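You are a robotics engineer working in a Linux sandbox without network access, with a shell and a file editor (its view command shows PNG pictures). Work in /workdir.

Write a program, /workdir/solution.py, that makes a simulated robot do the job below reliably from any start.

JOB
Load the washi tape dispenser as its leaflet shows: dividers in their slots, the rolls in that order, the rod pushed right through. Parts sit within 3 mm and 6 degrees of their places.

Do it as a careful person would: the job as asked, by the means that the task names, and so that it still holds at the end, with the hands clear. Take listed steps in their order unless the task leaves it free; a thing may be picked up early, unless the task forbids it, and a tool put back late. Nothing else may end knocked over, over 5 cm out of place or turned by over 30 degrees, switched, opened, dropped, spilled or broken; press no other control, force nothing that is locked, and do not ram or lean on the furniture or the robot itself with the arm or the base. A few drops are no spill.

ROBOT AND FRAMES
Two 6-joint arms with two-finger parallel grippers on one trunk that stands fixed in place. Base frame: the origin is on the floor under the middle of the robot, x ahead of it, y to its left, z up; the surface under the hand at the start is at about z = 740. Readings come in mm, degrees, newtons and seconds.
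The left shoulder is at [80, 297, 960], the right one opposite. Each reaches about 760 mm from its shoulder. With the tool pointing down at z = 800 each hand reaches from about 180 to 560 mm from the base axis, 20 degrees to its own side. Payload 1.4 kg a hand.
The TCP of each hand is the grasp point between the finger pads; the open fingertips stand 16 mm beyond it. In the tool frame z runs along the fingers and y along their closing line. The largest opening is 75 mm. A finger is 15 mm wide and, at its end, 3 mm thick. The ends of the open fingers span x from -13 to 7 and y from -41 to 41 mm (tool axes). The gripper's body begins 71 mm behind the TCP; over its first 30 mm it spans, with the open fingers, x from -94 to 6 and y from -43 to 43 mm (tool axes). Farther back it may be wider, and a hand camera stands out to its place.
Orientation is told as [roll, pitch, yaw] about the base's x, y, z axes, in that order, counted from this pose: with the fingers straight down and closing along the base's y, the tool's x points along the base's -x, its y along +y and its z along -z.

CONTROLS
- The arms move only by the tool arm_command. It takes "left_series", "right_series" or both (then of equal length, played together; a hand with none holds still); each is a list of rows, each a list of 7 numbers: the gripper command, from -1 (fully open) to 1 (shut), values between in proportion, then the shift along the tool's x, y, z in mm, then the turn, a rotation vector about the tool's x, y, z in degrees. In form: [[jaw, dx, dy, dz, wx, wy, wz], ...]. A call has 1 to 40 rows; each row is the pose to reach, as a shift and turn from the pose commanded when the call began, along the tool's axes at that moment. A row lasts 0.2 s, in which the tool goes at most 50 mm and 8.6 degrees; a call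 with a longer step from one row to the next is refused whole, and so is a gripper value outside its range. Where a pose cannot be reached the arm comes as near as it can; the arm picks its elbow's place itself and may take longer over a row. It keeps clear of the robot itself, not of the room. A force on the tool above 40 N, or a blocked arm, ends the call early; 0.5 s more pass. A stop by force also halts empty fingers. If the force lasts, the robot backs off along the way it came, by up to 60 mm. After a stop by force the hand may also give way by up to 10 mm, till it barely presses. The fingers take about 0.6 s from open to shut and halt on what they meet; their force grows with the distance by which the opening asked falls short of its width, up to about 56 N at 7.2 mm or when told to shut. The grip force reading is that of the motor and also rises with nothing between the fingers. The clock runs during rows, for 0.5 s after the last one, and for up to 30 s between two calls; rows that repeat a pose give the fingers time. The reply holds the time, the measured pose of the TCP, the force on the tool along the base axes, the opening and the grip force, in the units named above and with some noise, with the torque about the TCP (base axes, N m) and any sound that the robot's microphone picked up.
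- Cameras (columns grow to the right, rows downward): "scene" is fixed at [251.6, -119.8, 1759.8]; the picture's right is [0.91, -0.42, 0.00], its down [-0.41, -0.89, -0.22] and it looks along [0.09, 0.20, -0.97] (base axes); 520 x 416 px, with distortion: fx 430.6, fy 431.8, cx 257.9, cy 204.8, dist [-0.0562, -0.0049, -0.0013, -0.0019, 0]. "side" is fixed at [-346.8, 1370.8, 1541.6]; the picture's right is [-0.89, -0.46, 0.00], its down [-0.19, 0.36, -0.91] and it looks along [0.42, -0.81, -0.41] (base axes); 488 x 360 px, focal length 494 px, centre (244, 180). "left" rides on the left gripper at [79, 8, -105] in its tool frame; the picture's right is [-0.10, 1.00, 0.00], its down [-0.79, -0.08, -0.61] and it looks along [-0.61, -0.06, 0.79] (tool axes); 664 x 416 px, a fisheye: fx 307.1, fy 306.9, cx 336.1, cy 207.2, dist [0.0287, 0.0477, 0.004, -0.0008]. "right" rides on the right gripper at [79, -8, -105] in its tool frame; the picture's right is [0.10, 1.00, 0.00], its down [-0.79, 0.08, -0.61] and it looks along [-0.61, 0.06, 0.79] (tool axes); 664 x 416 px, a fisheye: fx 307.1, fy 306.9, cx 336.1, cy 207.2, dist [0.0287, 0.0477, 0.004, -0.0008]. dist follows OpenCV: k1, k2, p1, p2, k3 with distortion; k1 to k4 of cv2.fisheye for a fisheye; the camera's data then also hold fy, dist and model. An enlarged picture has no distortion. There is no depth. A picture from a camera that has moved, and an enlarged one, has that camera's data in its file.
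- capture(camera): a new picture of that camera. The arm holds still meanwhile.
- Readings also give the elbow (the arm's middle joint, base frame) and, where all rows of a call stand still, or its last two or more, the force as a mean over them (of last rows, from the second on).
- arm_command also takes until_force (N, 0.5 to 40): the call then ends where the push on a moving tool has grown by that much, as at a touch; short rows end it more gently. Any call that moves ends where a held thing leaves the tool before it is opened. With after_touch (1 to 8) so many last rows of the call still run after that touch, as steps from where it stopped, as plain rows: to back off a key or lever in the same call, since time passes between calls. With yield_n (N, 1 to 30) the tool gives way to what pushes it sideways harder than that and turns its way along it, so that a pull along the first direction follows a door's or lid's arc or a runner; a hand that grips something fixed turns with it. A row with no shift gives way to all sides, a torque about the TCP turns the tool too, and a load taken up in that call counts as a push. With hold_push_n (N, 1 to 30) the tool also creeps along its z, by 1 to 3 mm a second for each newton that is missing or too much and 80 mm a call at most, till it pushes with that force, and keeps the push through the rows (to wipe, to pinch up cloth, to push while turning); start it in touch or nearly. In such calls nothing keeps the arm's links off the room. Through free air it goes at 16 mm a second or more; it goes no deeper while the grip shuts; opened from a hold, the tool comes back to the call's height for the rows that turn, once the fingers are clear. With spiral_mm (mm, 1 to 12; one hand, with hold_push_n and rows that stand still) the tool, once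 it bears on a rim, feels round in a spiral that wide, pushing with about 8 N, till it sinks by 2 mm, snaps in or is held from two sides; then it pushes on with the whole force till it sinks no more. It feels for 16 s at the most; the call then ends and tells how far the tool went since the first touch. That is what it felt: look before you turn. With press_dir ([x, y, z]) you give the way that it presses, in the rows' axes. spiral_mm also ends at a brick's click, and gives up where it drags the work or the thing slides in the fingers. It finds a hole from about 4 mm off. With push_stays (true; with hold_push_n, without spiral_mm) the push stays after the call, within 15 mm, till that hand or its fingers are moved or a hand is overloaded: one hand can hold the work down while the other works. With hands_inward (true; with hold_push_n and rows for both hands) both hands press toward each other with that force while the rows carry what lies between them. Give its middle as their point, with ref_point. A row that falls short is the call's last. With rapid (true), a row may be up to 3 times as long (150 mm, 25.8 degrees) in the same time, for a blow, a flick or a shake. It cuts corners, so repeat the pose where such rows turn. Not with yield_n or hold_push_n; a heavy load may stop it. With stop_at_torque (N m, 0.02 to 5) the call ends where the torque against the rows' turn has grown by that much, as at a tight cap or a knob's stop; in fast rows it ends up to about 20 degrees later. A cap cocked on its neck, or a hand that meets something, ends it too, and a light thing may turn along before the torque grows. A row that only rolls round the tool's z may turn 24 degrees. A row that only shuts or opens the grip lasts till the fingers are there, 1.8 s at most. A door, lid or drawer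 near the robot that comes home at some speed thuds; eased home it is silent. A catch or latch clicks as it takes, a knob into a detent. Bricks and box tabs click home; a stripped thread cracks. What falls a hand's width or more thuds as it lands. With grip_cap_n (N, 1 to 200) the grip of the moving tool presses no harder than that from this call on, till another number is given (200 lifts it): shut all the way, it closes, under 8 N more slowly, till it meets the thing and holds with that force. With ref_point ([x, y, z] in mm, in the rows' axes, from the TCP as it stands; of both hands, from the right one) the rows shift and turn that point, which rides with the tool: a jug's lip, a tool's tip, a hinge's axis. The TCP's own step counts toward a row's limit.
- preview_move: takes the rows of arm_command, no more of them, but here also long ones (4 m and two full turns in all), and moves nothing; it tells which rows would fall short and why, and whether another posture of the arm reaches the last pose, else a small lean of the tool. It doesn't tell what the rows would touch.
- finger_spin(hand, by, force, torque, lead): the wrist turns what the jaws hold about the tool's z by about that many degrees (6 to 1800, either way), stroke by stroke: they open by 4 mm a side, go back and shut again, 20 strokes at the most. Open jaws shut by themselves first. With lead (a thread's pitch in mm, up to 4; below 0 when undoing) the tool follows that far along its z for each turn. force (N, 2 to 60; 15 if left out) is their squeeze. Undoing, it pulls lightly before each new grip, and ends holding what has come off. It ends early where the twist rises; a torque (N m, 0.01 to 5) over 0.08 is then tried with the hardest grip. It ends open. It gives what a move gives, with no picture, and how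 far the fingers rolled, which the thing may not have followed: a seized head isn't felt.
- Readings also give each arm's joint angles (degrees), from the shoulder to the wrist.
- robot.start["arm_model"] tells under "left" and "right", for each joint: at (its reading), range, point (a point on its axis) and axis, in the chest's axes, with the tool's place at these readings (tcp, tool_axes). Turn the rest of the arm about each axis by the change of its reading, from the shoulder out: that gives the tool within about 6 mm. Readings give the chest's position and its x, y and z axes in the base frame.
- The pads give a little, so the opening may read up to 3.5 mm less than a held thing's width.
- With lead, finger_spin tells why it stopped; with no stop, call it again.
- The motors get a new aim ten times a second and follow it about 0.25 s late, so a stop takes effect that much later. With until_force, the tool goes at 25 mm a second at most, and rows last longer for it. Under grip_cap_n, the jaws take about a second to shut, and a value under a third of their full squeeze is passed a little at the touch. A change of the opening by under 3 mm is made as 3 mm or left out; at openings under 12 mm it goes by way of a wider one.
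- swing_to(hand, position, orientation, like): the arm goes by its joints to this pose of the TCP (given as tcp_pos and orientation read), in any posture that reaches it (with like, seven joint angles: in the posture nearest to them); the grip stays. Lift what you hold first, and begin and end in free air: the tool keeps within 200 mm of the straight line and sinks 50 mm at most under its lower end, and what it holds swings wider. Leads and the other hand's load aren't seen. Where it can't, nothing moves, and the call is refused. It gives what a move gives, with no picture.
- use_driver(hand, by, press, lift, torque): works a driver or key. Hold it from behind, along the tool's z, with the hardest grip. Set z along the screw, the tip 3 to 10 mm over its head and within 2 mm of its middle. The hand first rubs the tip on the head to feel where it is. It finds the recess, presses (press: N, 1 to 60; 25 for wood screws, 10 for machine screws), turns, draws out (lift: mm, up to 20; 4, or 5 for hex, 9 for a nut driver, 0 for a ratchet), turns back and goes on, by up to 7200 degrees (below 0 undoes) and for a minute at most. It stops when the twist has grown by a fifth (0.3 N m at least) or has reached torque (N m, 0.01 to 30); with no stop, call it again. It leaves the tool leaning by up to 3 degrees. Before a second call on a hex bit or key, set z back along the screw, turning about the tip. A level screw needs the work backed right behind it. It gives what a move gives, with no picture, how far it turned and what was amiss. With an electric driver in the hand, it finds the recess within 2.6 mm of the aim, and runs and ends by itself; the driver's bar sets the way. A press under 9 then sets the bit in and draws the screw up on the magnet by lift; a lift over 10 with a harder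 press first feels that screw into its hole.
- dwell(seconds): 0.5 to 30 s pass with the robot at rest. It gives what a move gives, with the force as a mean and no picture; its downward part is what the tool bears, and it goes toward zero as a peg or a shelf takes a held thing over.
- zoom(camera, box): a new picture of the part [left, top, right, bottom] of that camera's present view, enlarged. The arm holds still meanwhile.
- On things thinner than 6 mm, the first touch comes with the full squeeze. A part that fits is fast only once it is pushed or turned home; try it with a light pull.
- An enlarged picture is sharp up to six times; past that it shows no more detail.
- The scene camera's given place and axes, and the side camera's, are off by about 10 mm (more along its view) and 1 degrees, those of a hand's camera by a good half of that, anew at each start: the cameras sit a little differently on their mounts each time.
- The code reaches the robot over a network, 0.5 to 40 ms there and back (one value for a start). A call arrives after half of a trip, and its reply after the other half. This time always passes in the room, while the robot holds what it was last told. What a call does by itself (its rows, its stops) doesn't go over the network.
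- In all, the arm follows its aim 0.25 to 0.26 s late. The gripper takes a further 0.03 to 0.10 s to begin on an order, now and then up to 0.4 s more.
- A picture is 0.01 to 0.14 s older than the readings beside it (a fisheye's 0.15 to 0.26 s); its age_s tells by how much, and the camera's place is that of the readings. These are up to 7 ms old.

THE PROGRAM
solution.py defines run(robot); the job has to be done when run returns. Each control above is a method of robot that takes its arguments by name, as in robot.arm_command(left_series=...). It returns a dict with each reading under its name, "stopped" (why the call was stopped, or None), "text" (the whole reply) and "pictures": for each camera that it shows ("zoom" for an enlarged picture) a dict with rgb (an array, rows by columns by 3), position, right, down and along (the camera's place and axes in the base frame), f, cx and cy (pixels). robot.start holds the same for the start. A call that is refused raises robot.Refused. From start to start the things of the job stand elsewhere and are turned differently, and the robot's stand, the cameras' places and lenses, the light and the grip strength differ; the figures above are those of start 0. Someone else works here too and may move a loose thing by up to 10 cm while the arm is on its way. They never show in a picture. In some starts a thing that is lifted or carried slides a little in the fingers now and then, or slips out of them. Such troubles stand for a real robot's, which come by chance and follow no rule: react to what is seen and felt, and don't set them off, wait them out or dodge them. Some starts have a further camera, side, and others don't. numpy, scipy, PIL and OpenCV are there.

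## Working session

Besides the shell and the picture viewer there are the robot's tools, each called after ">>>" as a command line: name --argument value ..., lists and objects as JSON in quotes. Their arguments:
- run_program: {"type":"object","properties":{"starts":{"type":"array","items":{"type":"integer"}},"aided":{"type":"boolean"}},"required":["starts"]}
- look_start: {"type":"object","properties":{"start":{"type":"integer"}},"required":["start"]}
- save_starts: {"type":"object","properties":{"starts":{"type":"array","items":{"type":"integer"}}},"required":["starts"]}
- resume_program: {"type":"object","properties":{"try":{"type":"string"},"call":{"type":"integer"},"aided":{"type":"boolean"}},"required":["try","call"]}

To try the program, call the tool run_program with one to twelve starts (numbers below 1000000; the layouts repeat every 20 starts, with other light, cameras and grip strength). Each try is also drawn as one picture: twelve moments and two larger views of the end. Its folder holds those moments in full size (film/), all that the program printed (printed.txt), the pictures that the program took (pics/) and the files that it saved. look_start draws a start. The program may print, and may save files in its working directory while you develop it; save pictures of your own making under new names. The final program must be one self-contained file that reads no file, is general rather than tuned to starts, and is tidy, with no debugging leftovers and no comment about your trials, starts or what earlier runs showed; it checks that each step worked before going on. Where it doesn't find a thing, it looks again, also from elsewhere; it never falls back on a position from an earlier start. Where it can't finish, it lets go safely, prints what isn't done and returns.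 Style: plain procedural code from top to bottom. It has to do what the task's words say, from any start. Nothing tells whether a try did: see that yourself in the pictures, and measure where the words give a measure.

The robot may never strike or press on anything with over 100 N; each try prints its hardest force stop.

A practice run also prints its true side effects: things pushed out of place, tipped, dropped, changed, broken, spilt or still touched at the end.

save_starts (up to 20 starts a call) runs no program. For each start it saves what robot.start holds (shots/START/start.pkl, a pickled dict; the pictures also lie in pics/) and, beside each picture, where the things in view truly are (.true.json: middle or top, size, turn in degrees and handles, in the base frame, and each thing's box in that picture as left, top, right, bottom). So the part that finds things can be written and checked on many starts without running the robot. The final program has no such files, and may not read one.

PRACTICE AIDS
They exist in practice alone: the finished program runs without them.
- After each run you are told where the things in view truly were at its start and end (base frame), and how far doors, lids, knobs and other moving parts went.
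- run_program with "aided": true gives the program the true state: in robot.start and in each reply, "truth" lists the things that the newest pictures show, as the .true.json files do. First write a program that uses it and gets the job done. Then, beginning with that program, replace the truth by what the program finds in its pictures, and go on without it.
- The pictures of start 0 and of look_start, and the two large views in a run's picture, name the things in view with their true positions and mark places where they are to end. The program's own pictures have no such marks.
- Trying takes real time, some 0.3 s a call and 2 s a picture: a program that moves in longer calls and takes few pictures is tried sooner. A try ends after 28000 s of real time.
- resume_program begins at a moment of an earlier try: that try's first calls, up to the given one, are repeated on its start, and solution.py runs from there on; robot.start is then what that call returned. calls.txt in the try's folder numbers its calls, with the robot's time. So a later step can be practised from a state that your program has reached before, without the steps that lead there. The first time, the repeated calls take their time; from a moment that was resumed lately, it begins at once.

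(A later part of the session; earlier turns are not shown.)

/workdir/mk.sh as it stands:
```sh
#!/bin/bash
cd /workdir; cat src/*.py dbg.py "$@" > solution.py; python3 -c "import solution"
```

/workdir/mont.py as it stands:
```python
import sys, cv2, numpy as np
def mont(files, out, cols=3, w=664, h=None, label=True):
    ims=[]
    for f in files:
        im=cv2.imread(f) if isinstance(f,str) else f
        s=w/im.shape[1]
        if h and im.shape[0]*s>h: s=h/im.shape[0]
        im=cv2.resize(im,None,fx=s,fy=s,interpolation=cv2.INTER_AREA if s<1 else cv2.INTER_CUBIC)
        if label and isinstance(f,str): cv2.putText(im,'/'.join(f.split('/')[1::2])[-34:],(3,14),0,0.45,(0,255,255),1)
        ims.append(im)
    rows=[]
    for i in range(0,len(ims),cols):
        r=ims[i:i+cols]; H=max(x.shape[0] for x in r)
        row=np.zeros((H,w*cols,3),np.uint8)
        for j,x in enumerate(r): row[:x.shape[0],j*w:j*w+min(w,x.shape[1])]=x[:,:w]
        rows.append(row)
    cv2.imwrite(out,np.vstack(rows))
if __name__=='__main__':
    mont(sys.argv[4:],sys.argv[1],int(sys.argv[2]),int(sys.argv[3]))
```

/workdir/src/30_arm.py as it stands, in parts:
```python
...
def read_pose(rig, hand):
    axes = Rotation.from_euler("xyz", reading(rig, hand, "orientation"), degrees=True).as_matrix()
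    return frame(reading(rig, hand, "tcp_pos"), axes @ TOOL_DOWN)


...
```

```bash
cd /workdir; ./sm 21 23 33
```

```text
== /workdir/runs/015_start21
NOTE dispenser [419.9 18.1 748. 0. 0. 0.5] [3.6 0.7 1.8 0.3 -1.3 0.3] [6.1 5.7 5.7 2. -3.4 1.4]
NOTE order ['pink', 'yellow', 'green', 'blue']
RESULT divider 0.75 [-0.02 -0.05 0.15 0.17 0. -0.5]
TROUBLE the divider does not find its slot 175.10 158
NOTE dispenser [420.3 18.5 748. 0. 0. 0.3] [3.5 0.7 1.5 0.3 -1.3 0.2] [5.9 5.9 5.7 2. -3.2 1.4]
TROUBLE the divider does not find its slot 261.90 222
NOTE dispenser [420.6 19.1 748. 0. 0. 0.4] [3.3 0.3 1.4 0.3 -1.2 0.2] [6. 6.2 5.7 2. -3.2 1.4]
TROUBLE the divider does not find its slot 336.40 271
NOTE dispenser [421.7 18.8 748. 0. 0. 0.3] [3.9 1.6 2.1 0.6 -1.3 0.4] [6.2 5.8 5.7 2. -3.2 1.3]
TROUBLE the divider does not find its slot 418.00 332
NOTE dispenser [421.1 19.2 748. 0. 0. 0.5] [3.5 0.8 1.8 0.2 -1.3 0.2] [6.3 5.7 5.5 2.1 -3.2 1.4]
RESULT divider 0.75 [0. -0.43 -0.05 -0.38 0.39 -0.8]
RESULT divider 0.74 [-0.31 -0.11 -0.11 -0.6 0.01 0.09]
RESULT pink roll 0.77 [0.1 0.54 0.03 0.01 0. -0.1]
RESULT yellow roll 0.80 [-0.29 -0.01 0.04 0.14 -0. 0.63]
RESULT green roll 0.76 [-0.19 0.79 0.01 0.15 -0. -0.19]
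RESULT blue roll 0.76 [-0.38 -0.23 0.11 0.07 0. -0.05]
braced [-0.09 -2.44 -0.56 0.87 0.7 -0.78] [-1.1 12. 23.1]
TROUBLE the rod is not to be seen in the dispenser 828.10 714
NOTE dispenser [422. 18.3 748. 0. 0. 0.2] [3.3 0.8 1.3 0.2 -1.2 0.2] [6. 5.5 5.7 2. -3.2 1.4]
braced [-1.39 -1.93 -0.57 1.37 0.33 -0.86] [0.6 11.2 22.5]
TROUBLE the rod is not to be seen in the dispenser 881.00 746
NOTE dispenser [422.8 16.8 748. 0. 0. 0.1] [3.7 1.6 1.9 0.2 -1.3 0.4] [6.8 4.2 5.6 1.7 -3.3 1.2]
braced [-1.75 -1.79 -0.85 0.95 0.55 -0.7] [-2.2 12.5 24.]
TROUBLE the rod is not to be seen in the dispenser 930.90 775
NOTE dispenser [422.2 15.7 748. 0. 0. -0.] [3.2 1.1 1.9 0.3 -1.2 0.2] [6.2 5.6 5.7 2. -3.2 1.3]
braced [-0.26 -1.86 -1.13 1.21 0.62 -0.66] [-0.4 11.9 23.]
TROUBLE the rod is not to be seen in the dispenser 970.90 800
NOTE dispenser [422.8 14.6 748. 0. 0. -0.2] [3.5 1.2 1.4 0.2 -1.3 0.2] [6.5 5.3 5.4 2. -3.2 1.3]
braced [-0.34 -2.57 4.52 1.08 0.37 -1.52] [-2.3 11.2 23.6]
TROUBLE the rod is not to be seen in the dispenser 1018.10 828
NOTE left stopped in row 6 (left hand): the held thing left the tool; the commanded pose is now the measured one 1023.40
3:2 4:7 3:7 4:7 5:8 5:10 7:13 10:14 15:14 26:15 38:14 47:20 66:16 69:19 69:21 69:21 73:19 
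== /workdir/runs/015_start23
NOTE dispenser [364.5 -87.7 748. 0. 0. 1.1] [-6.3 1.2 -1.6 -1.5 4.5 3.] [1.8 -7.1 1.3 -1.3 -0.3 -0.7]
NOTE order ['pink', 'yellow', 'green', 'blue']
RESULT divider 0.77 [0.13 -0.35 0.11 -0.14 0.06 0.14]
RESULT divider 0.77 [0.18 -0.21 -0.04 -0.26 0.03 0.17]
RESULT divider 0.71 [0.19 -0.28 -0.08 0.62 0.01 0.15]
RESULT pink roll 0.74 [-0.07 -0.42 0.56 0.05 0. -0.25]
RESULT yellow roll 0.84 [0.58 -0.43 0.07 0.29 0. -0.07]
RESULT green roll 0.76 [0.08 -1.07 0.57 0.19 -0. -1.15]
TROUBLE the blue roll does not go down between the dividers 299.20 328
NOTE dispenser [364.6 -87.5 748. 0. 0. 1.4] [-6.8 1.1 -1.5 -1.6 4.9 3.3] [1.7 -6.7 1.3 -1.3 -0.4 -0.3]
TROUBLE the blue roll does not go down between the dividers 338.50 380
NOTE dispenser [364.5 -87.9 748. 0. 0. 1.3] [-7. 1.3 -1.6 -1.5 4.8 3.2] [1.9 -6.9 1.2 -1.4 -0.5 -0.4]
TROUBLE the blue roll does not go down between the dividers 379.80 432
NOTE dispenser [364.2 -83.3 748. 0. 0. 1.4] [-7.1 7.6 -4.1 -2.2 4.8 3.2] [1.7 -9.4 -2.3 0.8 -0.4 -0.3]
TROUBLE the blue roll does not go down between the dividers 420.20 484
NOTE dispenser [364.2 -81.3 748. 0. 0. 1.3] [-7.3 7.1 -1.7 -1.6 4.9 3.1] [1.5 -7.5 -2.5 0.8 -0.3 -0.3]
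TROUBLE the blue roll does not go down between the dividers 460.30 536

== /workdir/runs/015_start33
NOTE dispenser [517.4 13. 748. 0. 0. 1.7] [-3.5 -3.8 -3.6 1.4 2.9 2.] [7.3 -0.8 2. -3.3 -2.8 -0.5]
NOTE order None
NOTE order ['pink', 'yellow', 'green', 'blue']
RESULT divider 0.79 [-0.1 0.38 -0.26 0.02 0.02 0.13]
RESULT divider 0.77 [-0.24 -0.18 -0.12 0.25 -0.04 0.19]
RESULT divider 0.74 [0.28 0.15 -0.25 0.11 0.03 0.21]
RESULT pink roll 0.80 [0.24 -0.53 -0.01 0.21 0. -0.23]
RESULT yellow roll 0.84 [-0.28 -1.16 0.07 0.45 -0. -0.37]
RESULT green roll 0.72 [0.3 0.38 0.68 -0.11 -0. -0.5]
RESULT blue roll 0.69 [0.72 2.47 -0.08 -0.4 -0. 1.07]
braced [-0.7 -0.55 -2.02 0.66 1.07 -1.05] [-4.5 11.2 22.7]
NOTE right stopped in row 7 (right hand): the arm was blocked; the commanded pose is now the measured one 405.90
TROUBLE the push on the rod was stopped 405.90 430
NOTE dispenser [521. 13.9 748. 0. 0. 2.3] [-3. -3.2 -3.7 1.2 3. 2.5] [8.6 -1.2 1.1 -3.2 -3.3 -0.3]
braced [-1.3 -2.13 -0.71 0.98 0.94 -1.19] [-3.5 12.8 22.9]
TROUBLE the rod is not to be seen in the dispenser 503.70 518
NOTE dispenser [521.6 11.5 748. 0. 0. 1.2] [-3.4 -3.4 -3.4 1. 2.8 2.1] [9.1 -2.3 1.6 -3.4 -3.3 -0.6]
braced [-1.14 -1.24 -1.24 0.83 0.7 -0.97] [-3.5 13. 22.8]
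TROUBLE the rod is not to be seen in the dispenser 553.20 547
NOTE dispenser [523.1 9.7 748. 0. 0. 1.3] [-4. -4. -3.8 1.1 3.1 2.2] [8.6 -1.1 1.1 -3.3 -3.3 -0.2]
braced [-1.09 -1.99 -0.87 1.14 0.66 -0.96] [-0.4 10.3 23.6]
TROUBLE the rod is not to be seen in the dispenser 608.30 580
NOTE dispenser [522.5 8.5 748. 0. 0. 0.9] [-3.5 -4.1 -3.6 1.1 2.8 2.] [8.3 -1.5 1.8 -3.4 -3.2 -0.2]
braced [-1.53 -1.38 -1.44 0.38 0.7 -1.34] [-0.1 11.4 23.3]
TROUBLE the rod is not to be seen in the dispenser 658.20 609
2:1 2:5 1:6 1:8 2:11 2:11 3:13 4:14 4:17 3:18 4:21 7:25 4:27 4:27 4:0 6:6 6:6 7:7 8:8 9:9 13:9 21:10 35:10 45:15 65:11 68:13 69:16 69:17 69:19 87:12 
```

```bash
cd /workdir && ./lg 21 | sed -n '/RESULT divider/,/TROUBLE/p' | head -48 | cut -c1-210 | sed 's/dT.*F/F/'
```

```text
RESULT divider 0.75 [-0.02 -0.05 0.15 0.17 0. -0.5]
 watch left 0.70 [-1.1 -0.6 -0. 0.1 -0.1 -0.2] err [3.6 1.6 1.8 0.3 -1.2 0.6]
 watch right 0.69 [-15.2 3.9 -0.1 0.4 1.7 0.7] err [6.5 6.8 -0.1 1.9 -3.1 1.]
spot divider right 30.05 0.49 [21.58 -300.3 -0.73 -0.16 0. 0.07]
spot divider right 27.67 0.47 [22.38 -260.82 -1.49 -0.54 0. 0.05]
spot divider right 14.58 0.14 [-107.82 -315.51 0.29 0.02 -0.02 -90.03]
rooms [27. 31. 33. 36. 35. 20. 8.]
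 watch left 0.74 [0.7 -0.2 0.2 0. -0.1 0.1] err [3.5 1.9 1.6 0.3 -1.2 0.5]
loose divider 0.78 [-5.15 5.51 -2.78 1.16 0.6 -0.39] 44
loose divider 0.82 [-0.32 -0.12 0.08 -0.01 -0.26 -0.11] 45
loose divider 0.76 [1.17 -0.36 -0.83 0.02 -0.03 -0.06] 46
closed 3.5 50.1 103.50
held divider 0.71 [0.71 0.73 0.67] [-5.12 2.69 74.64 0.5 2.13 0.48] F [-1.6 -2.7 -0.9] 109.90 47
held divider 0.68 [0.7 0.75 0.6] [-2.03 0.92 59.22 -0.34 4.57 -0.02] F [-2.9 -2.3 0.7] 112.00 49
held divider 0.66 [0.67 0.78 0.55] [-2.96 -0.72 32.56 0.18 5.02 0.92] F [-0.6 0.8 -0.1] 114.20 51
held divider 0.67 [0.65 0.82 0.49] [-2.58 0.11 30.16 0.27 4.94 0.97] F [-3. -2.7 -0.7] 115.80 53
held divider 0.67 [0.67 0.82 0.52] [-1.64 -0.43 30.7 -0.06 5.01 -0.06] F [0.1 -1.4 -0.3] 117.40 55
held divider 0.67 [0.68 0.84 0.52] [-1.87 -0.49 28.82 0.07 4.82 -0.39] F [-2.7 -3.8 3.] 125.80 57
held divider 0.66 [0.67 0.82 0.51] [-1.85 -0.58 28.89 -0.23 4.97 -0.11] F [3.6 3.8 1.8] 127.40 59
held divider 0.65 [0.67 0.83 0.51] [-2.95 -0.97 29.04 -0.31 5.01 -0.07] F [-0.8 -1.3 -0.6] 128.90 61
held divider 0.67 [0.67 0.82 0.51] [-2.89 -0.56 28.93 -0.17 4.91 0.05] F [-3.2 -3. 4.4] 137.30 63
held divider 0.67 [0.68 0.84 0.51] [-2.85 -0.49 28.97 -0.31 4.87 0.12] F [-2.6 -3.9 2.2] 139.00 65
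held divider 0.66 [0.66 0.84 0.48] [-3.33 1.17 29.63 0.38 5.19 -0.02] F [5.1 4.3 -0.8] 140.70 67
held divider 0.67 [0.66 0.84 0.48] [-4.01 1.24 24.2 0.05 4.92 0.25] F [2.9 3.3 3.8] 149.60 69
held divider 0.67 [0.66 0.83 0.5] [-3.3 1.11 23.38 0.88 6.83 0.23] F [-6. -4. 5.5] 154.80 71
held divider 0.66 [0.67 0.83 0.49] [-0.34 1.1 25.82 0.14 4.91 -0.03] F [3.1 3.9 -1.1] 156.40 73
held divider 0.67 [0.68 0.84 0.51] [0.08 -0.33 31.21 0. 4.21 -0.09] F [-2. -2.2 -0.5] 158.10 75
held divider 0.67 [0.66 0.83 0.52] [-1.53 -0.5 33.1 -0.25 4.69 -0.06] F [0.4 0.3 -0.1] 159.80 77
held divider 0.66 [0.67 0.82 0.54] [-2.63 -0.44 31.87 -0.35 5.04 -0.34] F [1.4 1.1 1.4] 161.40 79
held divider 0.66 [0.67 0.81 0.5] [-3.24 1.75 24.71 0.47 5.11 -0.37] F [-4.5 -4.2 4.5] 169.80 81
held divider 0.68 [0.66 0.83 0.52] [-1.85 1.14 23.71 0.18 6.26 -0.17] F [-4.5 -2.7 3.1] 175.10 83
TROUBLE the divider does not find its slot 175.10 158
RESULT divider 0.75 [0. -0.43 -0.05 -0.38 0.39 -0.8]
 watch left 0.71 [-0.5 0.4 0. 0.1 0.2 -0.] err [3.4 1.1 2. 0.3 -1.2 0.3]
 watch right 0.68 [-14.4 3.1 -0.1 0.1 1.5 0.7] err [6.3 7.3 0.2 2. -3. 0.9]
spot divider right 27.30 0.47 [22.63 -263.1 -0.01 -0.64 0. 0.18]
spot divider right 20.16 0.10 [-120.58 -295.93 -0.08 -0.07 -0.06 79.87]
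spot divider right 19.76 0.22 [25.25 -279.51 -0.05 -0.07 0.02 -29.27]
rooms [31. 34. 37. 40. 37. 24. 14.]
 watch left 0.74 [-0.1 -0.8 -0.2 0. 0.2 0.] err [2.9 2. 2. 0.3 -1.4 0.3]
loose divider 0.77 [-6.18 6.7 -0.66 1.61 -0.02 -0.56] 222
loose divider 0.80 [-0.11 -0.01 -1.86 -0.08 0.17 -0.1] 223
loose divider 0.78 [0.84 -0.1 -1.32 -0.14 -0.09 -0.] 224
closed 3.5 50. 517.30
held divider 0.72 [0.68 0.72 0.73] [-4.78 -25.77 75.14 0.45 1.19 0.74] F [-2.1 -1.4 -1.1] 523.10 225
held divider 0.70 [0.67 0.76 0.67] [-1.45 -28.89 59.74 -0.43 4.88 -0.01] F [-3.6 -1.4 -0.7] 525.50 227
held divider 0.65 [0.65 0.69 0.59] [-2.75 -29.6 30.84 -0.22 5.02 -0.07] F [0.5 0.4 0.5] 527.70 229
held divider 0.66 [0.65 0.67 0.57] [-3.15 -30.34 28.12 0.03 5.14 -0.06] F [-5.4 -4.2 5.5] 536.10 231
```

```bash
cd /workdir && ./lg 23 | sed -n '/RESULT green/,/TROUBLE/p' | head -48 | cut -c1-210 | sed 's/dT.*F/F/'
```

```text
RESULT green roll 0.76 [0.08 -1.07 0.57 0.19 -0. -1.15]
 watch right 0.73 [1.3 -1.6 -0.2 -0.1 -0.1 -0.3] err [0.8 -6.9 0.7 -1.4 0. -0.4]
 watch left 0.67 [1.1 10. -12.7 0.6 0.2 -1.] err [-2.5 -0.7 1.5 -0.8 3.4 4.3]
spot blue roll left 26.28 0.78 [-9.61 227.36 23.15 0.06 -0. -0.01]
rooms [16. 21. 24. 26. 22. 4. -34.]
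 watch right 0.72 [-0.5 -0. 0.1 -0. 0.1 0.] err [0.9 -6.8 0.5 -1.4 -0. -0.4]
loose blue roll 0.80 [1.99 1.53 6.96 1.16 0. 1.81] 125
loose blue roll 0.82 [-0.58 -1.75 0.16 0.44 -0. 0.13] 126
loose blue roll 0.62 [-1.14 -0.68 -0.21 0.15 0. 0.3] 127
closed 19.8 18.1 275.60
held blue roll 0.70 [0.65 0.72 0.79] [7.54 -36.76 85.83 -1.23 0.1 -1.33] F [-2.6 4.7 -1.1] 281.70 128
held blue roll 0.70 [0.63 0.73 0.8] [2.59 -41.08 84.89 -0.28 0.09 -0.51] F [-2.1 3.4 -1.3] 283.80 130
held blue roll 0.69 [0.65 0.71 0.8] [2.43 -41.29 84.79 -0.3 0.05 -0.51] F [-1.9 2. -0.6] 285.00 132
held blue roll 0.70 [0.65 0.71 0.8] [2.43 -41.33 84.78 -0.32 0.05 -0.52] F [-0.8 2.7 0.5] 286.30 134
held blue roll 0.69 [0.65 0.71 0.8] [2.38 -41.37 84.78 -0.35 0.04 -0.52] F [-0.6 1.9 0.] 287.60 136
held blue roll 0.69 [0.65 0.7 0.79] [2.38 -41.39 84.74 -0.34 0.03 -0.5] F [-1.2 2.5 -0.4] 289.10 138
held blue roll 0.70 [0.65 0.7 0.79] [2.34 -41.4 84.73 -0.32 -0. -0.5] F [-0.1 1.7 -0.8] 290.40 140
held blue roll 0.70 [0.66 0.7 0.79] [2.34 -41.42 84.7 -0.33 0. -0.5] F [-0.8 0.8 -0.4] 291.70 142
held blue roll 0.70 [0.65 0.7 0.78] [2.33 -41.43 84.69 -0.34 0.01 -0.5] F [0. 1.8 0.5] 292.90 144
held blue roll 0.70 [0.65 0.7 0.79] [2.31 -41.44 84.67 -0.31 -0. -0.52] F [0.7 1.2 0.2] 294.20 146
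held blue roll 0.70 [0.65 0.7 0.79] [2.28 -41.46 84.65 -0.3 -0. -0.53] F [0.2 1.3 0.9] 295.40 148
held blue roll 0.70 [0.66 0.7 0.79] [2.27 -41.48 84.63 -0.29 -0.01 -0.54] F [-0.1 1.4 -1.] 296.70 150
held blue roll 0.69 [0.65 0.7 0.79] [2.25 -41.48 84.61 -0.32 -0.01 -0.54] F [-0.6 1.5 -0.6] 297.90 152
held blue roll 0.69 [0.65 0.69 0.78] [2.19 -41.5 84.58 -0.29 -0.04 -0.53] F [-0.7 2.1 -1.2] 299.20 154
TROUBLE the blue roll does not go down between the dividers 299.20 328
```

```bash
cd /workdir && cat > exp2.py <<'E'
def run(robot):
    r=robot.start
    print(r['text'][:900])
    rig={'readings':dict(r)}
    ax=read_pose(rig,'left')[:3,:3]
    for d in ((0,0,-15),(0,-3,0),(0,5,0),(-3,0,0),(0,0,10)):
        print(d, robot.preview_move(left_series=[[1,*map(float,np.array(d)@ax),0,0,0]])['text'][:500])
E
sed -n '310,316p' runs/015_start23/calls.txt; ./mk.sh exp2.py
```

```text
310 291.9 s zoom
311 292.9 s arm_command
312 292.9 s zoom
313 293.1 s zoom
314 294.2 s arm_command
315 294.2 s zoom
316 294.4 s zoom
```

>>> resume_program --try "015_start23" --call 314

```text
start 23: the program ran to its end; ended at 294 s after 5 calls; force stops 0; side effects: tape blue is still touched; picture: runs/016_start23/film.png
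truly, at the start (base frame, mm): wooden divider middle [384.0, -304.0, 772.0], turned -90.0 degrees; wooden divider middle [384.0, -344.0, 772.0], turned -90.0 degrees; wooden divider middle [384.0, -384.0, 772.0], turned -90.0 degrees; pink washi roll middle [354.0, 92.0, 771.0], turned 0.0 degrees; yellow washi roll middle [354.0, 196.0, 771.0], turned 0.0 degrees; green washi roll middle [354.0, 40.0, 771.0], turned 0.0 degrees; blue washi roll middle [354.0, 144.0, 771.0], turned 0.0 degrees; knobbed rod middle [249.0, -341.0, 766.0], turned 1.0 degrees; tape dispenser middle [350.0, -84.0, 776.0], turned -90.0 degrees; tape project board middle [334.0, -104.0, 753.0], turned -90.0 degrees; dispenser leaflet middle [662.0, -58.0, 873.0], turned -99.0 degrees
truly, at the end (base frame, mm): wooden divider middle [365.0, -113.0, 780.0], turned -90.0 degrees; wooden divider middle [365.0, -84.0, 780.0], turned -90.0 degrees; wooden divider middle [364.0, -55.0, 780.0], turned -90.0 degrees; pink washi roll middle [364.0, -41.0, 785.0], turned -180.0 degrees; yellow washi roll middle [365.0, -70.0, 785.0], turned 0.0 degrees; green washi roll middle [364.0, -99.0, 785.0], turned 179.0 degrees; blue washi roll middle [366.0, -126.0, 833.0], turned -164.0 degrees; knobbed rod middle [249.0, -341.0, 766.0], turned 1.0 degrees; tape dispenser middle [350.0, -84.0, 776.0], turned -90.0 degrees; tape project board middle [334.0, -104.0, 753.0], turned -90.0 degrees; dispenser leaflet middle [662.0, -58.0, 873.0], turned -99.0 degrees
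time_s: 294.2
left_tcp_pos: [359.2, -138.3, 869.2]
left_orientation: [1.4, -33.3, -3.3]
left_contact_force: [-1.2, 1.8, 0.2]
left_ft_torque: [0.01, -0.02, -0.04]
left_width: 19.8
left_grip_force: 17.6
left_joint angles: [60.9, 52.0, 0.0, 56.2, 53.7, 118.4, 53.3]
left_elbow: [171.0, 100.9, 1122.1]
left hand out of reach, approached as far as the arm can: row 1 (row 1: the arm would meet the other arm; short by 7.0 mm and 0.0 degrees)
right_tcp_pos: [327.7, -281.5, 937.3]
right_orientation: [0.7, -32.8, 73.9]
right_contact_force: [-0.1, 0.0, 0.3]
right_ft_torque: [0.0, 0.01, 0.02]
right_width: 75.0
right_grip_force: 0.0
right_joint angles: [-7.3, -3.6, 0.0, 118.5, 60.3, 57.5, -80.0]
right_elbow: [63.0, -300.0, 1223.0]
left joints allow a turn about the tool's z of: [0.0, -60.0]
chest position: [0.1, 0.0, 960.0]
chest axes: [[1.0, 0.0, 0.0], [0.0, 1.0, 0.0], [0.0, 0.0, 1.0]]
(0, 0, -15) left hand would fall short: row 1 (row 1: the arm would meet the other arm; short by 15.0 mm and 0.0 degrees; another posture of the arm reaches the last pose)
(0, -3, 0) every row is in reach
(0, 5, 0) every row is in reach
(-3, 0, 0) every row is in reach
(0, 0, 10) every row is in reach
```

View /workdir/runs/015_start23/film.png

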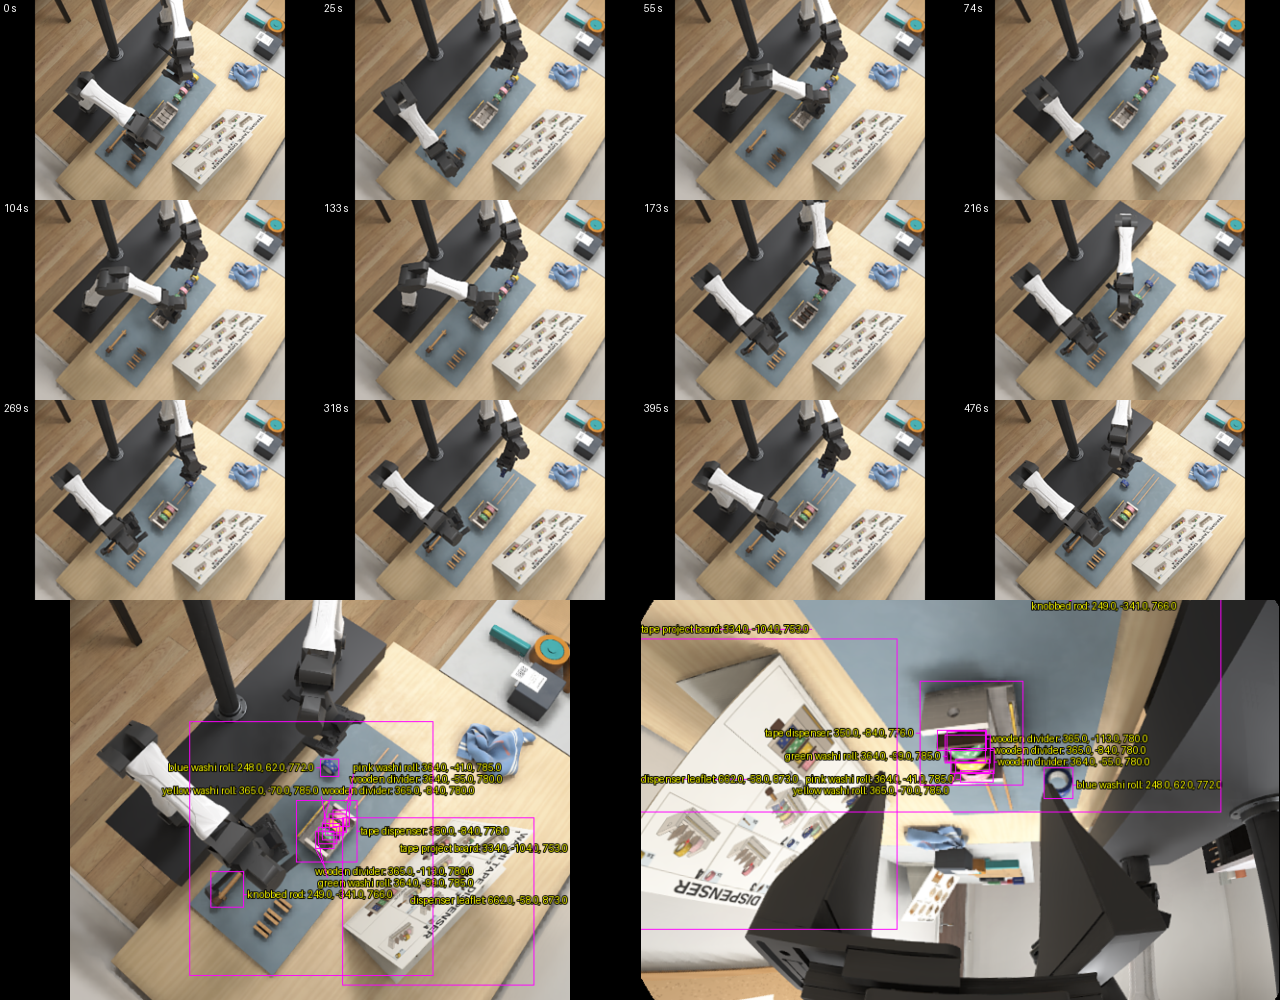

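```bash
cd /workdir && ./lg 21 | grep -v -E "watch|loose|spot|rooms" | sed -n '/TROUBLE.*418/,/RESULT pink/p' | head -34 | cut -c1-210 | sed 's/dT.*F/F/'; d=runs/015_start21; python3 mont.py v/m.png 2 800 $d/o069_held.jpg $d/o070_held.jpg $d/o083_held.jpg $d/o084_held.jpg
```

```text
TROUBLE the divider does not find its slot 418.00 332
NOTE dispenser [421.1 19.2 748. 0. 0. 0.5] [3.5 0.8 1.8 0.2 -1.3 0.2] [6.3 5.7 5.5 2.1 -3.2 1.4]
held divider 0.66 [0.71 0.83 0.55] [-4.86 7.49 70.54 4.98 0.93 0.4] F [-2.1 -2. -0.3] 450.60 190
held divider 0.65 [0.68 0.8 0.54] [-4.13 3.05 59.37 0.45 5.36 -0.] F [-3. -2.5 0.2] 452.80 192
held divider 0.66 [0.69 0.84 0.59] [-2.31 -0.73 59.18 -0.36 5.23 0.04] F [-3.5 -3.2 -0.8] 454.30 194
held divider 0.64 [0.66 0.8 0.56] [-2.88 -1.61 31.62 -0.38 5.12 -0.07] F [0. 0.4 0.9] 456.50 196
held divider 0.63 [0.66 0.79 0.55] [-1.87 -1.21 28.57 -0.01 4.87 0.05] F [-3. -3. 4.1] 464.90 198
held divider 0.62 [0.67 0.82 0.54] [-1.95 -1.11 28.55 -0.11 4.98 -0.06] F [-0.5 -0.9 1.9] 466.50 200
held divider 0.62 [0.67 0.84 0.54] [-3.1 -0.49 29.02 -0.23 5.17 -0.33] F [-3. -3.3 0.5] 468.10 202
held divider 0.62 [0.68 0.85 0.53] [-2.73 -0.49 28.67 -0.06 4.92 -0.2] F [-5.1 -3.6 4.4] 476.50 204
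held divider 0.63 [0.66 0.84 0.54] [-2.45 -0.21 28.74 -0.15 4.99 -0.18] F [-2.9 -4. 0.7] 478.00 206
held divider 0.62 [0.64 0.85 0.54] [-3.24 0.39 29.55 -0.11 5.27 -0.17] F [-1.8 -1.9 -0.1] 479.60 208
held divider 0.62 [0.66 0.84 0.47] [-3.75 1.84 24.98 -0.26 4.36 0.18] F [1.7 1.6 4.5] 488.00 210
held divider 0.63 [0.67 0.82 0.49] [-1.36 0.78 18.07 0.06 5.96 0.76] F [-4.3 -3.2 1.6] 493.20 212
held divider 0.62 [0.66 0.73 0.47] [0.01 0.65 8.37 0.14 -0.03 0.51] F [-4. -2.8 4.7] 497.60 214
RESULT divider 0.75 [0. -0.43 -0.05 -0.38 0.39 -0.8]
closed 3.5 50. 517.30
held divider 0.72 [0.68 0.72 0.73] [-4.78 -25.77 75.14 0.45 1.19 0.74] F [-2.1 -1.4 -1.1] 523.10 225
held divider 0.70 [0.67 0.76 0.67] [-1.45 -28.89 59.74 -0.43 4.88 -0.01] F [-3.6 -1.4 -0.7] 525.50 227
held divider 0.65 [0.65 0.69 0.59] [-2.75 -29.6 30.84 -0.22 5.02 -0.07] F [0.5 0.4 0.5] 527.70 229
held divider 0.66 [0.65 0.67 0.57] [-3.15 -30.34 28.12 0.03 5.14 -0.06] F [-5.4 -4.2 5.5] 536.10 231
held divider 0.65 [0.65 0.71 0.57] [-2.06 -28.94 28.06 0.15 5.29 -0.08] F [-2.2 -2.1 0.5] 537.70 233
held divider 0.67 [0.65 0.73 0.57] [-2.57 -28.47 29.35 0.1 5.44 -0.07] F [-0.3 -2.1 -0.1] 539.30 235
held divider 0.65 [0.66 0.69 0.57] [-3.29 -28.86 23.78 -0.59 4.94 0.09] F [2. 1.8 4.8] 547.80 237
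held divider 0.65 [0.65 0.67 0.54] [-2.65 -28.75 22.91 0.18 6.7 0.] F [-5.4 -3.9 4.7] 553.00 239
held divider 0.65 [0.64 0.7 0.57] [0.1 -29.22 26.43 -0.29 4.73 -0.02] F [2.2 1.8 -0.3] 554.80 241
held divider 0.67 [0.64 0.75 0.58] [0.47 -28.3 31.38 -0.13 4.18 -0.18] F [0. 0. -0.3] 556.50 243
held divider 0.67 [0.65 0.74 0.58] [-2.15 -27.94 31.49 0.13 4.73 -0.04] F [2.4 1.4 -0.7] 558.10 245
held divider 0.64 [0.66 0.69 0.57] [-2.64 -28.8 23.79 -0.38 4.75 0.19] F [2. 2.3 3.4] 566.50 247
held divider 0.65 [0.66 0.67 0.56] [-2.02 -28.63 23.03 0.27 6.33 0.22] F [-2.9 -2.6 4.4] 571.80 249
held divider 0.66 [0.64 0.69 0.57] [0.1 -29.08 26.44 -0.2 4.45 -0.17] F [3. 2.2 0.3] 573.60 251
held divider 0.66 [0.64 0.74 0.58] [-0.91 -28.96 30.85 -0.2 4.5 -0.08] F [0.3 0.3 -0.3] 575.20 253
held divider 0.66 [0.65 0.67 0.54] [-0.75 -29.14 12.05 -0.16 3.92 -0.13] F [-5.1 -3.8 4.6] 583.70 255
held divider 0.64 [0.67 0.67 0.54] [-0.36 -28.82 7.79 -0.22 0.39 -0.02] F [-3.6 -3. 3.4] 588.10 257
```

View /workdir/v/m.png

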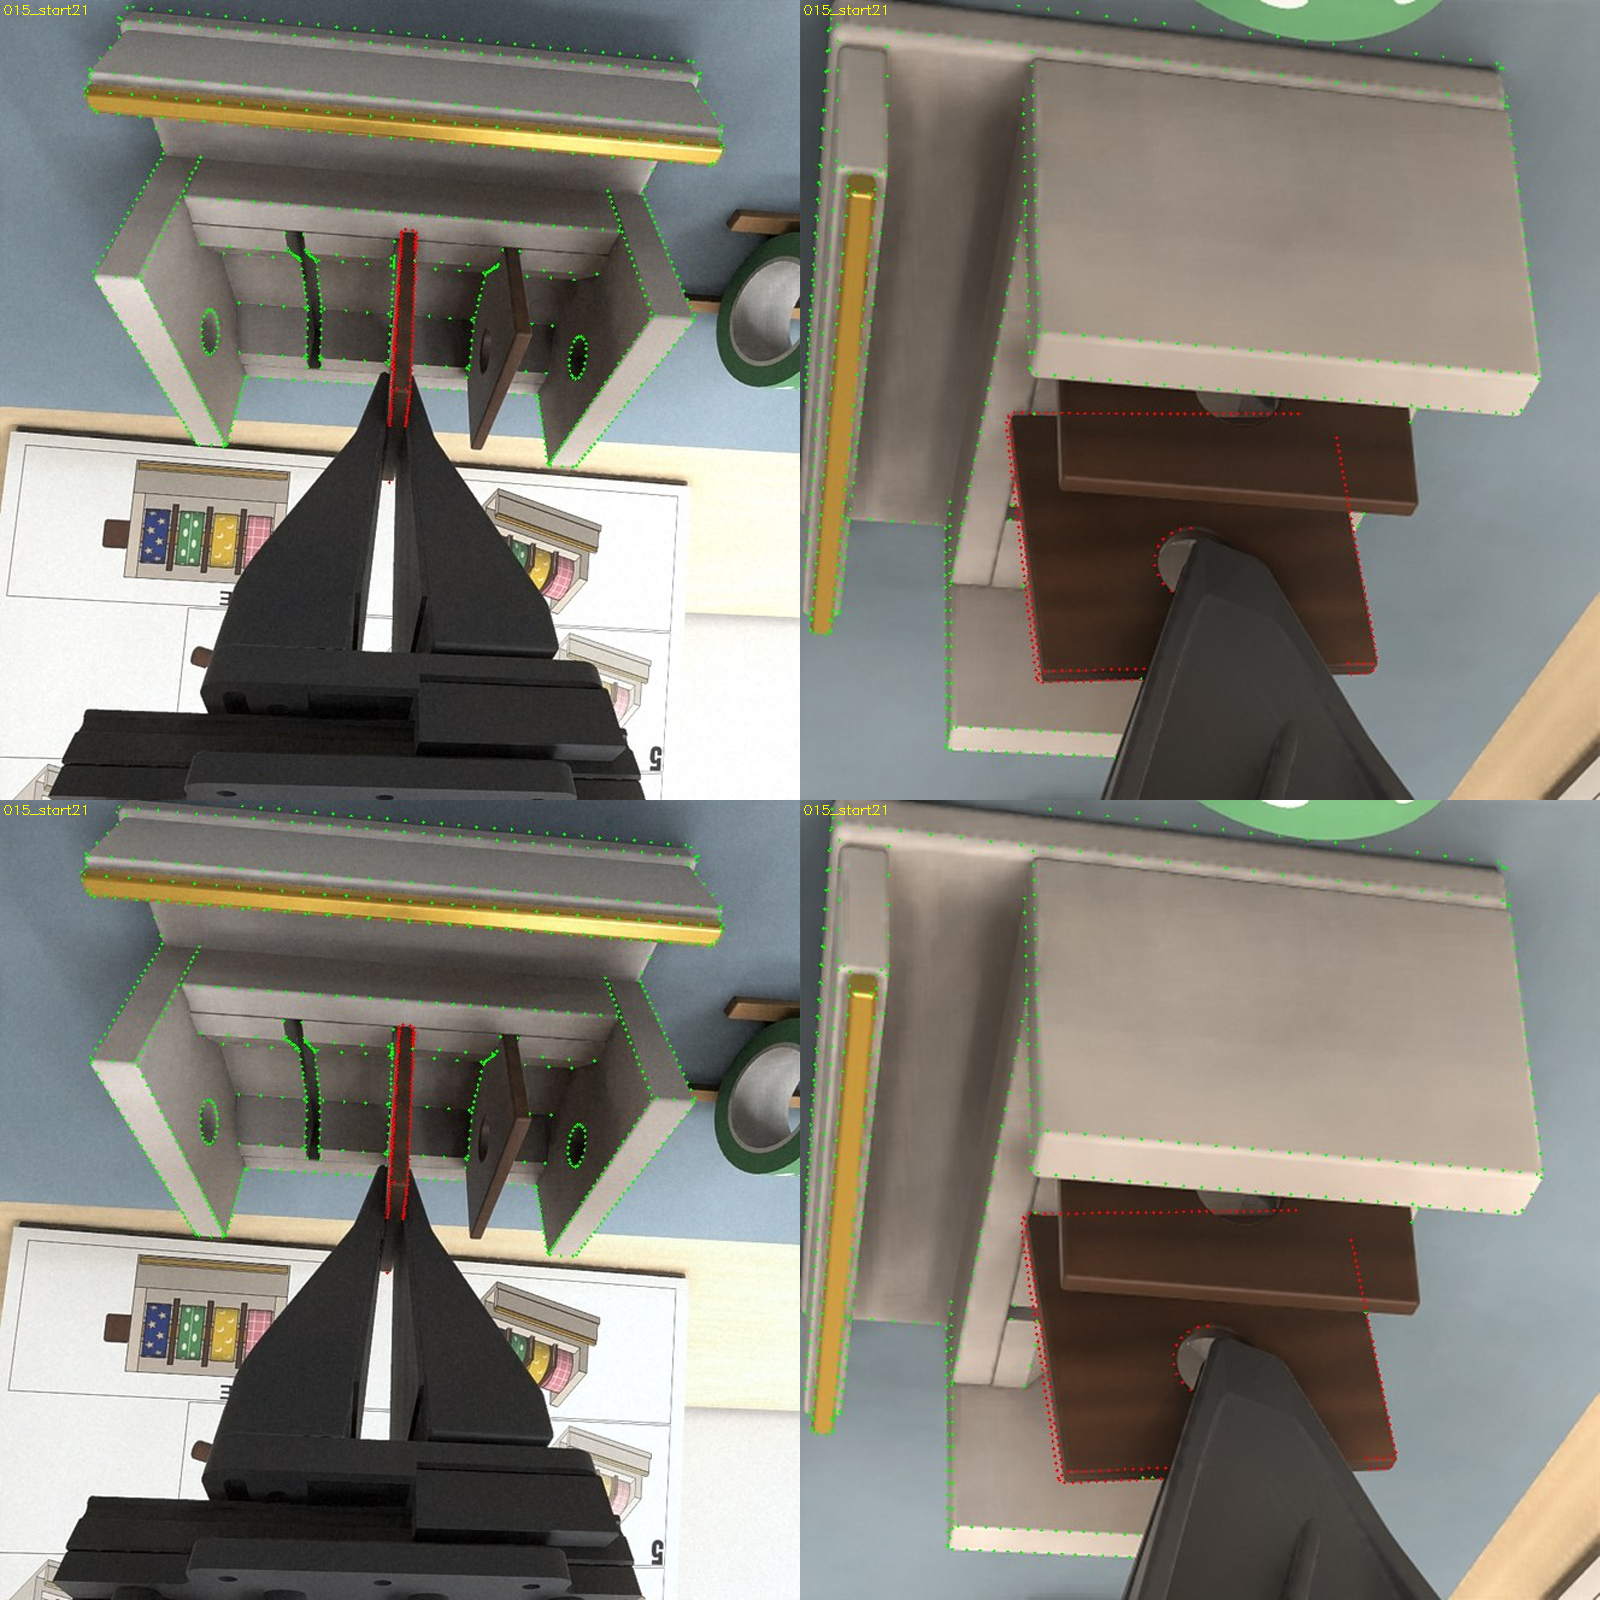

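```bash
cd /workdir && ./lg 21 | grep -v -E "spot|rooms" | sed -n '/push 69/,$p' | head -34 | cut -c1-210 ; ./lg 33 | grep -v -E "spot" | sed -n '/RESULT blue/,/TROUBLE/p' | cut -c1-200 | grep -v "push"
```

```text
 push 69.53 19.88 [-1.5 12.5 23.4]
held rod 0.68 [0.45 0.59 0.5] [-0. 4.8 37.39 -0.02 0.37 0.] dT [0.9 -0.4 0. -0.2 0.1 -0.] dG [-0. -0.1 0.2 1.7 0. -0.] F [-1.8 -21.6 -2.2] 816.20 372
 push 69.70 21.59 [-0.5 13.8 23.6]
held rod 0.67 [0.44 0.62 0.49] [0.01 4.61 37.4 0.01 0.15 -0.02] dT [0.8 -0.5 -0.4 -0.1 0.1 -0.] dG [0. -0.4 0.2 0. 0. 0.] F [2.6 -21.4 -1.2] 818.90 374
 push 69.51 21.42 [-0.9 13.8 24.4]
held rod 0.67 [0.47 0.59 0.19] [0.01 8.79 37.4 0. -0.01 -0.01] dT [-0. -0.5 -0.6 -0.2 0.2 -0.3] dG [0.1 -0.9 0.4 -0.8 0. 0.2] F [1.4 -19.4 -2.6] 821.50 376
 push 73.69 19.41 [-0.7 12.5 23.8]
 watch right 0.42 [1.9 -6.5 -4.7 -0.7 0.3 0.3] err [6. 5.3 5.2 2.2 -2.5 1.7]
rod 0.20 [0.2 75.37 37.37 -0. -0. -0.02] 378
TROUBLE the rod is not to be seen in the dispenser 828.10 714
 watch left 0.73 [1.4 1.6 -0.8 0.3 0. 0.1] err [4.5 5.8 1.3 0.2 -1.2 1.]
 watch right 0.69 [-7.2 -4.7 -0.1 0.2 0.7 -0.4] err [12.4 10.6 5.7 2. -3.1 2.2]
NOTE dispenser [422. 18.3 748. 0. 0. 0.2] [3.3 0.8 1.3 0.2 -1.2 0.2] [6. 5.5 5.7 2. -3.2 1.4]
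 watch right 0.56 [-0.1 -1.1 -0.2 -0.4 -0.1 0.1] err [5.8 6.1 4.8 2.3 -3.1 1.3]
rod 0.36 [-0.39 75.36 37.41 0. 0. 0.04] 383
 watch left 0.68 [-1.9 -5. 1.1 -0.9 -0.2 -0.5] err [4.7 4. 1.8 1.2 -1. 0.7]
 watch left 0.66 [-1.4 -1.6 -2.7 0.2 0.2 -0.2] err [5.8 6.3 4. 0.8 -1.2 1.]
braced [-1.39 -1.93 -0.57 1.37 0.33 -0.86] [0.6 11.2 22.5]
 watch right 0.50 [-0.7 3.8 -0.6 0. -0. 0.3] err [5.7 2.3 5.5 2.3 -3.1 1.]
rod 0.09 [-0.02 76.09 37.4 -0. -0. -0.01] 384
TROUBLE the rod is not to be seen in the dispenser 881.00 746
 watch left 0.69 [8.5 8.2 0.2 0.6 0. 0.9] err [0.1 0.8 1.9 0.2 -1.3 0.1]
 watch right 0.69 [3.4 1.1 -5.2 -0.1 -0.3 0.1] err [1.1 3.4 5.6 1.7 -3.3 0.9]
NOTE dispenser [422.8 16.8 748. 0. 0. 0.1] [3.7 1.6 1.9 0.2 -1.3 0.4] [6.8 4.2 5.6 1.7 -3.3 1.2]
 watch right 0.55 [0.9 -1.7 -0.9 -0.6 -0.4 -0.3] err [7.4 5.1 4.9 2.3 -2.9 1.5]
rod 0.36 [-0.44 74.92 37.45 0. 0. 0.05] 388
 watch left 0.68 [-1.1 -3.3 0.9 -0.5 -0.2 -0.4] err [4.5 3.7 1.9 0.8 -1.1 0.8]
 watch left 0.67 [-1.9 -1.6 -2.6 0.2 0.2 -0.3] err [7. 6.4 4. 0.9 -1.3 1.1]
braced [-1.75 -1.79 -0.85 0.95 0.55 -0.7] [-2.2 12.5 24.]
 watch right 0.48 [-0.5 3.2 -1.4 -0.1 0.1 0.2] err [6.6 2.2 5.7 2.4 -3.1 1.1]
rod 0.09 [-0.06 75.7 37.42 -0. -0. -0.] 389
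TROUBLE the rod is not to be seen in the dispenser 930.90 775
 watch left 0.74 [0.4 0.8 0.1 0.8 -1. 0.7] err [9.2 7.9 1.9 0.3 -1.2 0.4]
 watch right 0.69 [-5.5 -9.3 1.2 0.4 0.1 -0.5] err [13.5 12.4 5.7 2. -3.2 1.5]
RESULT blue roll 0.69 [0.72 2.47 -0.08 -0.4 -0. 1.07]
checkpoint rolls 340
 watch left 0.64 [17.8 13.1 -6.8 1.6 -2.1 0.2] err [-4.1 -2.5 -3.1 1.2 3.1 2.2]
 watch right 0.63 [-8.8 -2.2 -2.2 0.2 2. -0.7] err [10.6 -0.7 2.1 -3.7 -4.7 0.3]
rooms [15. 10. 14. -6. 18. 12. 18. -4. 21. 14. 21. -3. 24. 15. 25. -2.]
 watch left 0.68 [1.4 1.6 0.8 0.1 -0.1 0.1] err [-4.9 -3.7 -4.2 1.1 3.1 2.1]
loose rod 0.75 [0.86 8.57 4.72 -0.1 0. -1.2] 162
loose rod 0.76 [-1.36 1.99 -1.86 0.87 0. -0.08] 163
loose rod 0.74 [-1.57 -1.35 -0.05 -0.05 -0. 0.24] 164
loose rod 0.73 [-0.33 0.24 -0.5 0.04 -0. -0.01] 165
closed 22.8 41.9 343.30
held rod 0.69 [0.62 0.74 0.65] [-4.52 -90.56 86.27 -0.05 1.86 0.62] dT [2.9 2.5 0.9 -2. 0.4 0.7] dG [0.1 -0.2 0.3 0.2 0. 0.2] F [-6.3 0. -0.4] 348.20 166
held rod 0.69 [0.42 0.77 0.77] [-0.61 -74.91 37.04 0.04 -0.18 -0.14] dT [-0.9 0.1 0.5 0.2 -0.2 0.1] dG [-0.1 0.5 -0.4 -0. 0. -0.1] F [2.7 -0.4 -0.9] 351.20 168
 watch left 0.63 [-4.5 -4.2 2.3 -1.1 0.2 -0.2] err [-1.1 -1.6 -4.2 2.3 2.9 2.4]
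 watch left 0.61 [-2.1 -3.2 -0.8 -0.1 0.2 -0.3] err [0.1 1.5 -3.2 2.4 2.7 2.8]
 watch left 0.61 [-2.5 -2.7 -4.3 0.1 0.3 -0.3] err [2. 5.2 0.8 2.3 2.3 3.1]
braced [-0.7 -0.55 -2.02 0.66 1.07 -1.05] [-4.5 11.2 22.7]
held rod 0.63 [0.54 0.78 0.68] [0.71 -67.75 39.25 0.15 -0.33 0.06] dT [-0.4 -0.4 0.6 -0.1 -0.2 -0.1] dG [0.1 -0.6 0.4 -0.2 -0. -0.1] F [-0.1 -0.1 0.5] 364.80 170
held rod 0.64 [0.51 0.78 0.7] [1.98 -66.84 38.54 0.01 -0.2 -0.35] dT [-0.7 0.5 -0.1 0.2 0.1 -0.] dG [0. 0. -0. 0. -0. 0.] F [-1.9 -0.4 -0.1] 366.20 172
held rod 0.64 [0.42 0.78 0.65] [-0.04 -67.03 36.49 0.03 0.05 0.05] dT [-0.7 -0.1 -0.3 -0. 0.1 -0.1] dG [-0. 0.5 -0.3 0.3 -0. -0.1] F [-4.1 0.5 0.2] 367.70 174
held rod 0.65 [0.42 0.78 0.66] [-0.21 -66.26 36.11 -0.13 -0.02 0.07] dT [-0.7 0.1 0.3 0.1 0. -0.] dG [0. -0. -0. -0.1 -0. 0.] F [-4.1 0.5 0.2] 367.70 176
held rod 0.64 [0.42 0.77 0.66] [-2.54 -62.55 34.61 -0.71 0.24 0.15] dT [-0. 0.4 0. 0.1 0.2 0.1] dG [0. 0.1 -0.1 0.1 0. -0.] F [-0.1 -1.4 0.2] 370.60 178
held rod 0.64 [0.46 0.78 0.64] [-2.1 -62.55 33.64 -1.39 0.56 -0.18] dT [0.3 -0.8 -0.1 0.2 0. 0.] dG [0. -0.6 0.5 0.3 -0. 0.] F [2.3 -5.7 1.6] 373.10 180
held rod 0.63 [0.44 0.79 0.66] [-2.02 -63.3 33.42 -0.93 0.55 -0.15] dT [1. -0.1 0.1 0.1 -0.3 -0.] dG [0.1 -0.5 0.5 0.4 -0. 0.] F [2.6 -6.6 1.5] 375.60 182
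held rod 0.64 [0.41 0.79 0.68] [-1.97 -63.49 33.34 -0.82 0.61 -0.26] dT [0.7 0.1 0.1 0. 0.1 0.] dG [0. -0.1 0.2 0.5 -0. 0.] F [-5.4 -9.1 1.] 378.10 184
held rod 0.64 [0.46 0.79 0.66] [-1.73 -62.79 32.95 -1.1 0.96 -0.7] dT [-0. 0.4 -0.4 0.1 0.5 0.2] dG [-0. -0.1 0.1 0.2 0. 0.] F [1.5 -11.1 1.6] 380.60 186
held rod 0.63 [0.5 0.79 0.7] [-1.63 -62.31 32.91 -0.75 0.78 -0.63] dT [0.2 0.4 -0.2 0.1 0.4 0.3] dG [-0. 0.1 -0.1 0.2 0. -0.] F [1.7 -11.9 2.] 383.10 188
held rod 0.63 [0.5 0.78 0.71] [-1.7 -61.72 33.17 -0.46 0.7 -0.39] dT [0.4 0.3 -0.1 -0. 0.3 -0.1] dG [-0.1 0.5 -0.3 0.3 -0. -0.] F [1.1 -13.3 -0.4] 385.60 190
held rod 0.64 [0.53 0.77 0.69] [-1.65 -60.05 33.32 -0.58 0.68 -0.63] dT [-0.6 0.7 -1. -0. 0.8 0.2] dG [-0.1 1. -0.8 0.1 -0. -0.] F [-4.2 -14.5 -2.1] 388.10 192
held rod 0.63 [0.49 0.76 0.68] [-1.5 -60.39 33.45 -0.98 0.73 -0.12] dT [1.6 -0.2 -0.2 -0.1 0. 0.] dG [-0.1 -0.1 -0.2 -1. -0. 0.2] F [-1.3 -17.9 -2.] 390.60 194
held rod 0.64 [0.48 0.77 0.69] [-1.12 -61.15 33.59 -1. 0.59 0.05] dT [1.5 0. 0.1 -0.1 -0.2 -0.] dG [-0. -0.2 0.1 -0.4 0. 0.1] F [-2.7 -19. -1.] 393.00 196
held rod 0.63 [0.48 0.77 0.68] [-0.89 -60.37 33.57 -0.96 0.33 -0.79] dT [0.2 0.3 -0.9 0.2 0.4 0.3] dG [-0. 0.3 -0.3 0. 0. 0.] F [1.1 -21.3 -0.5] 395.50 198
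held rod 0.64 [0.47 0.77 0.66] [-0.51 -57.89 33.24 -1.98 0.24 -0.18] dT [-0.7 0.1 -0.9 0.2 0.6 0.2] dG [-0.2 0.9 -0.9 -0.3 0. 0.2] F [-6. -25.8 -0.3] 398.00 200
held rod 0.63 [0.49 0.65 0.5] [0.03 -59.93 37.42 0.64 0.08 -0.63] dT [3.8 0.3 -1.8 0.1 -0.1 0.2] dG [-0.1 0.7 -0.1 2.2 -0. -0.2] F [-3.5 -27.2 2.1] 400.50 202
held rod 0.63 [0.48 0.77 0.68] [-0.25 -60.03 33.67 -1.19 0.36 -0.26] dT [0.5 0.2 0.2 0. 0.2 0.1] dG [0. -0.5 0. -1.7 0. 0.3] F [-7. -27.3 1.4] 403.10 204
NOTE right stopped in row 7 (right hand): the arm was blocked; the commanded pose is now the measured one 405.90
```

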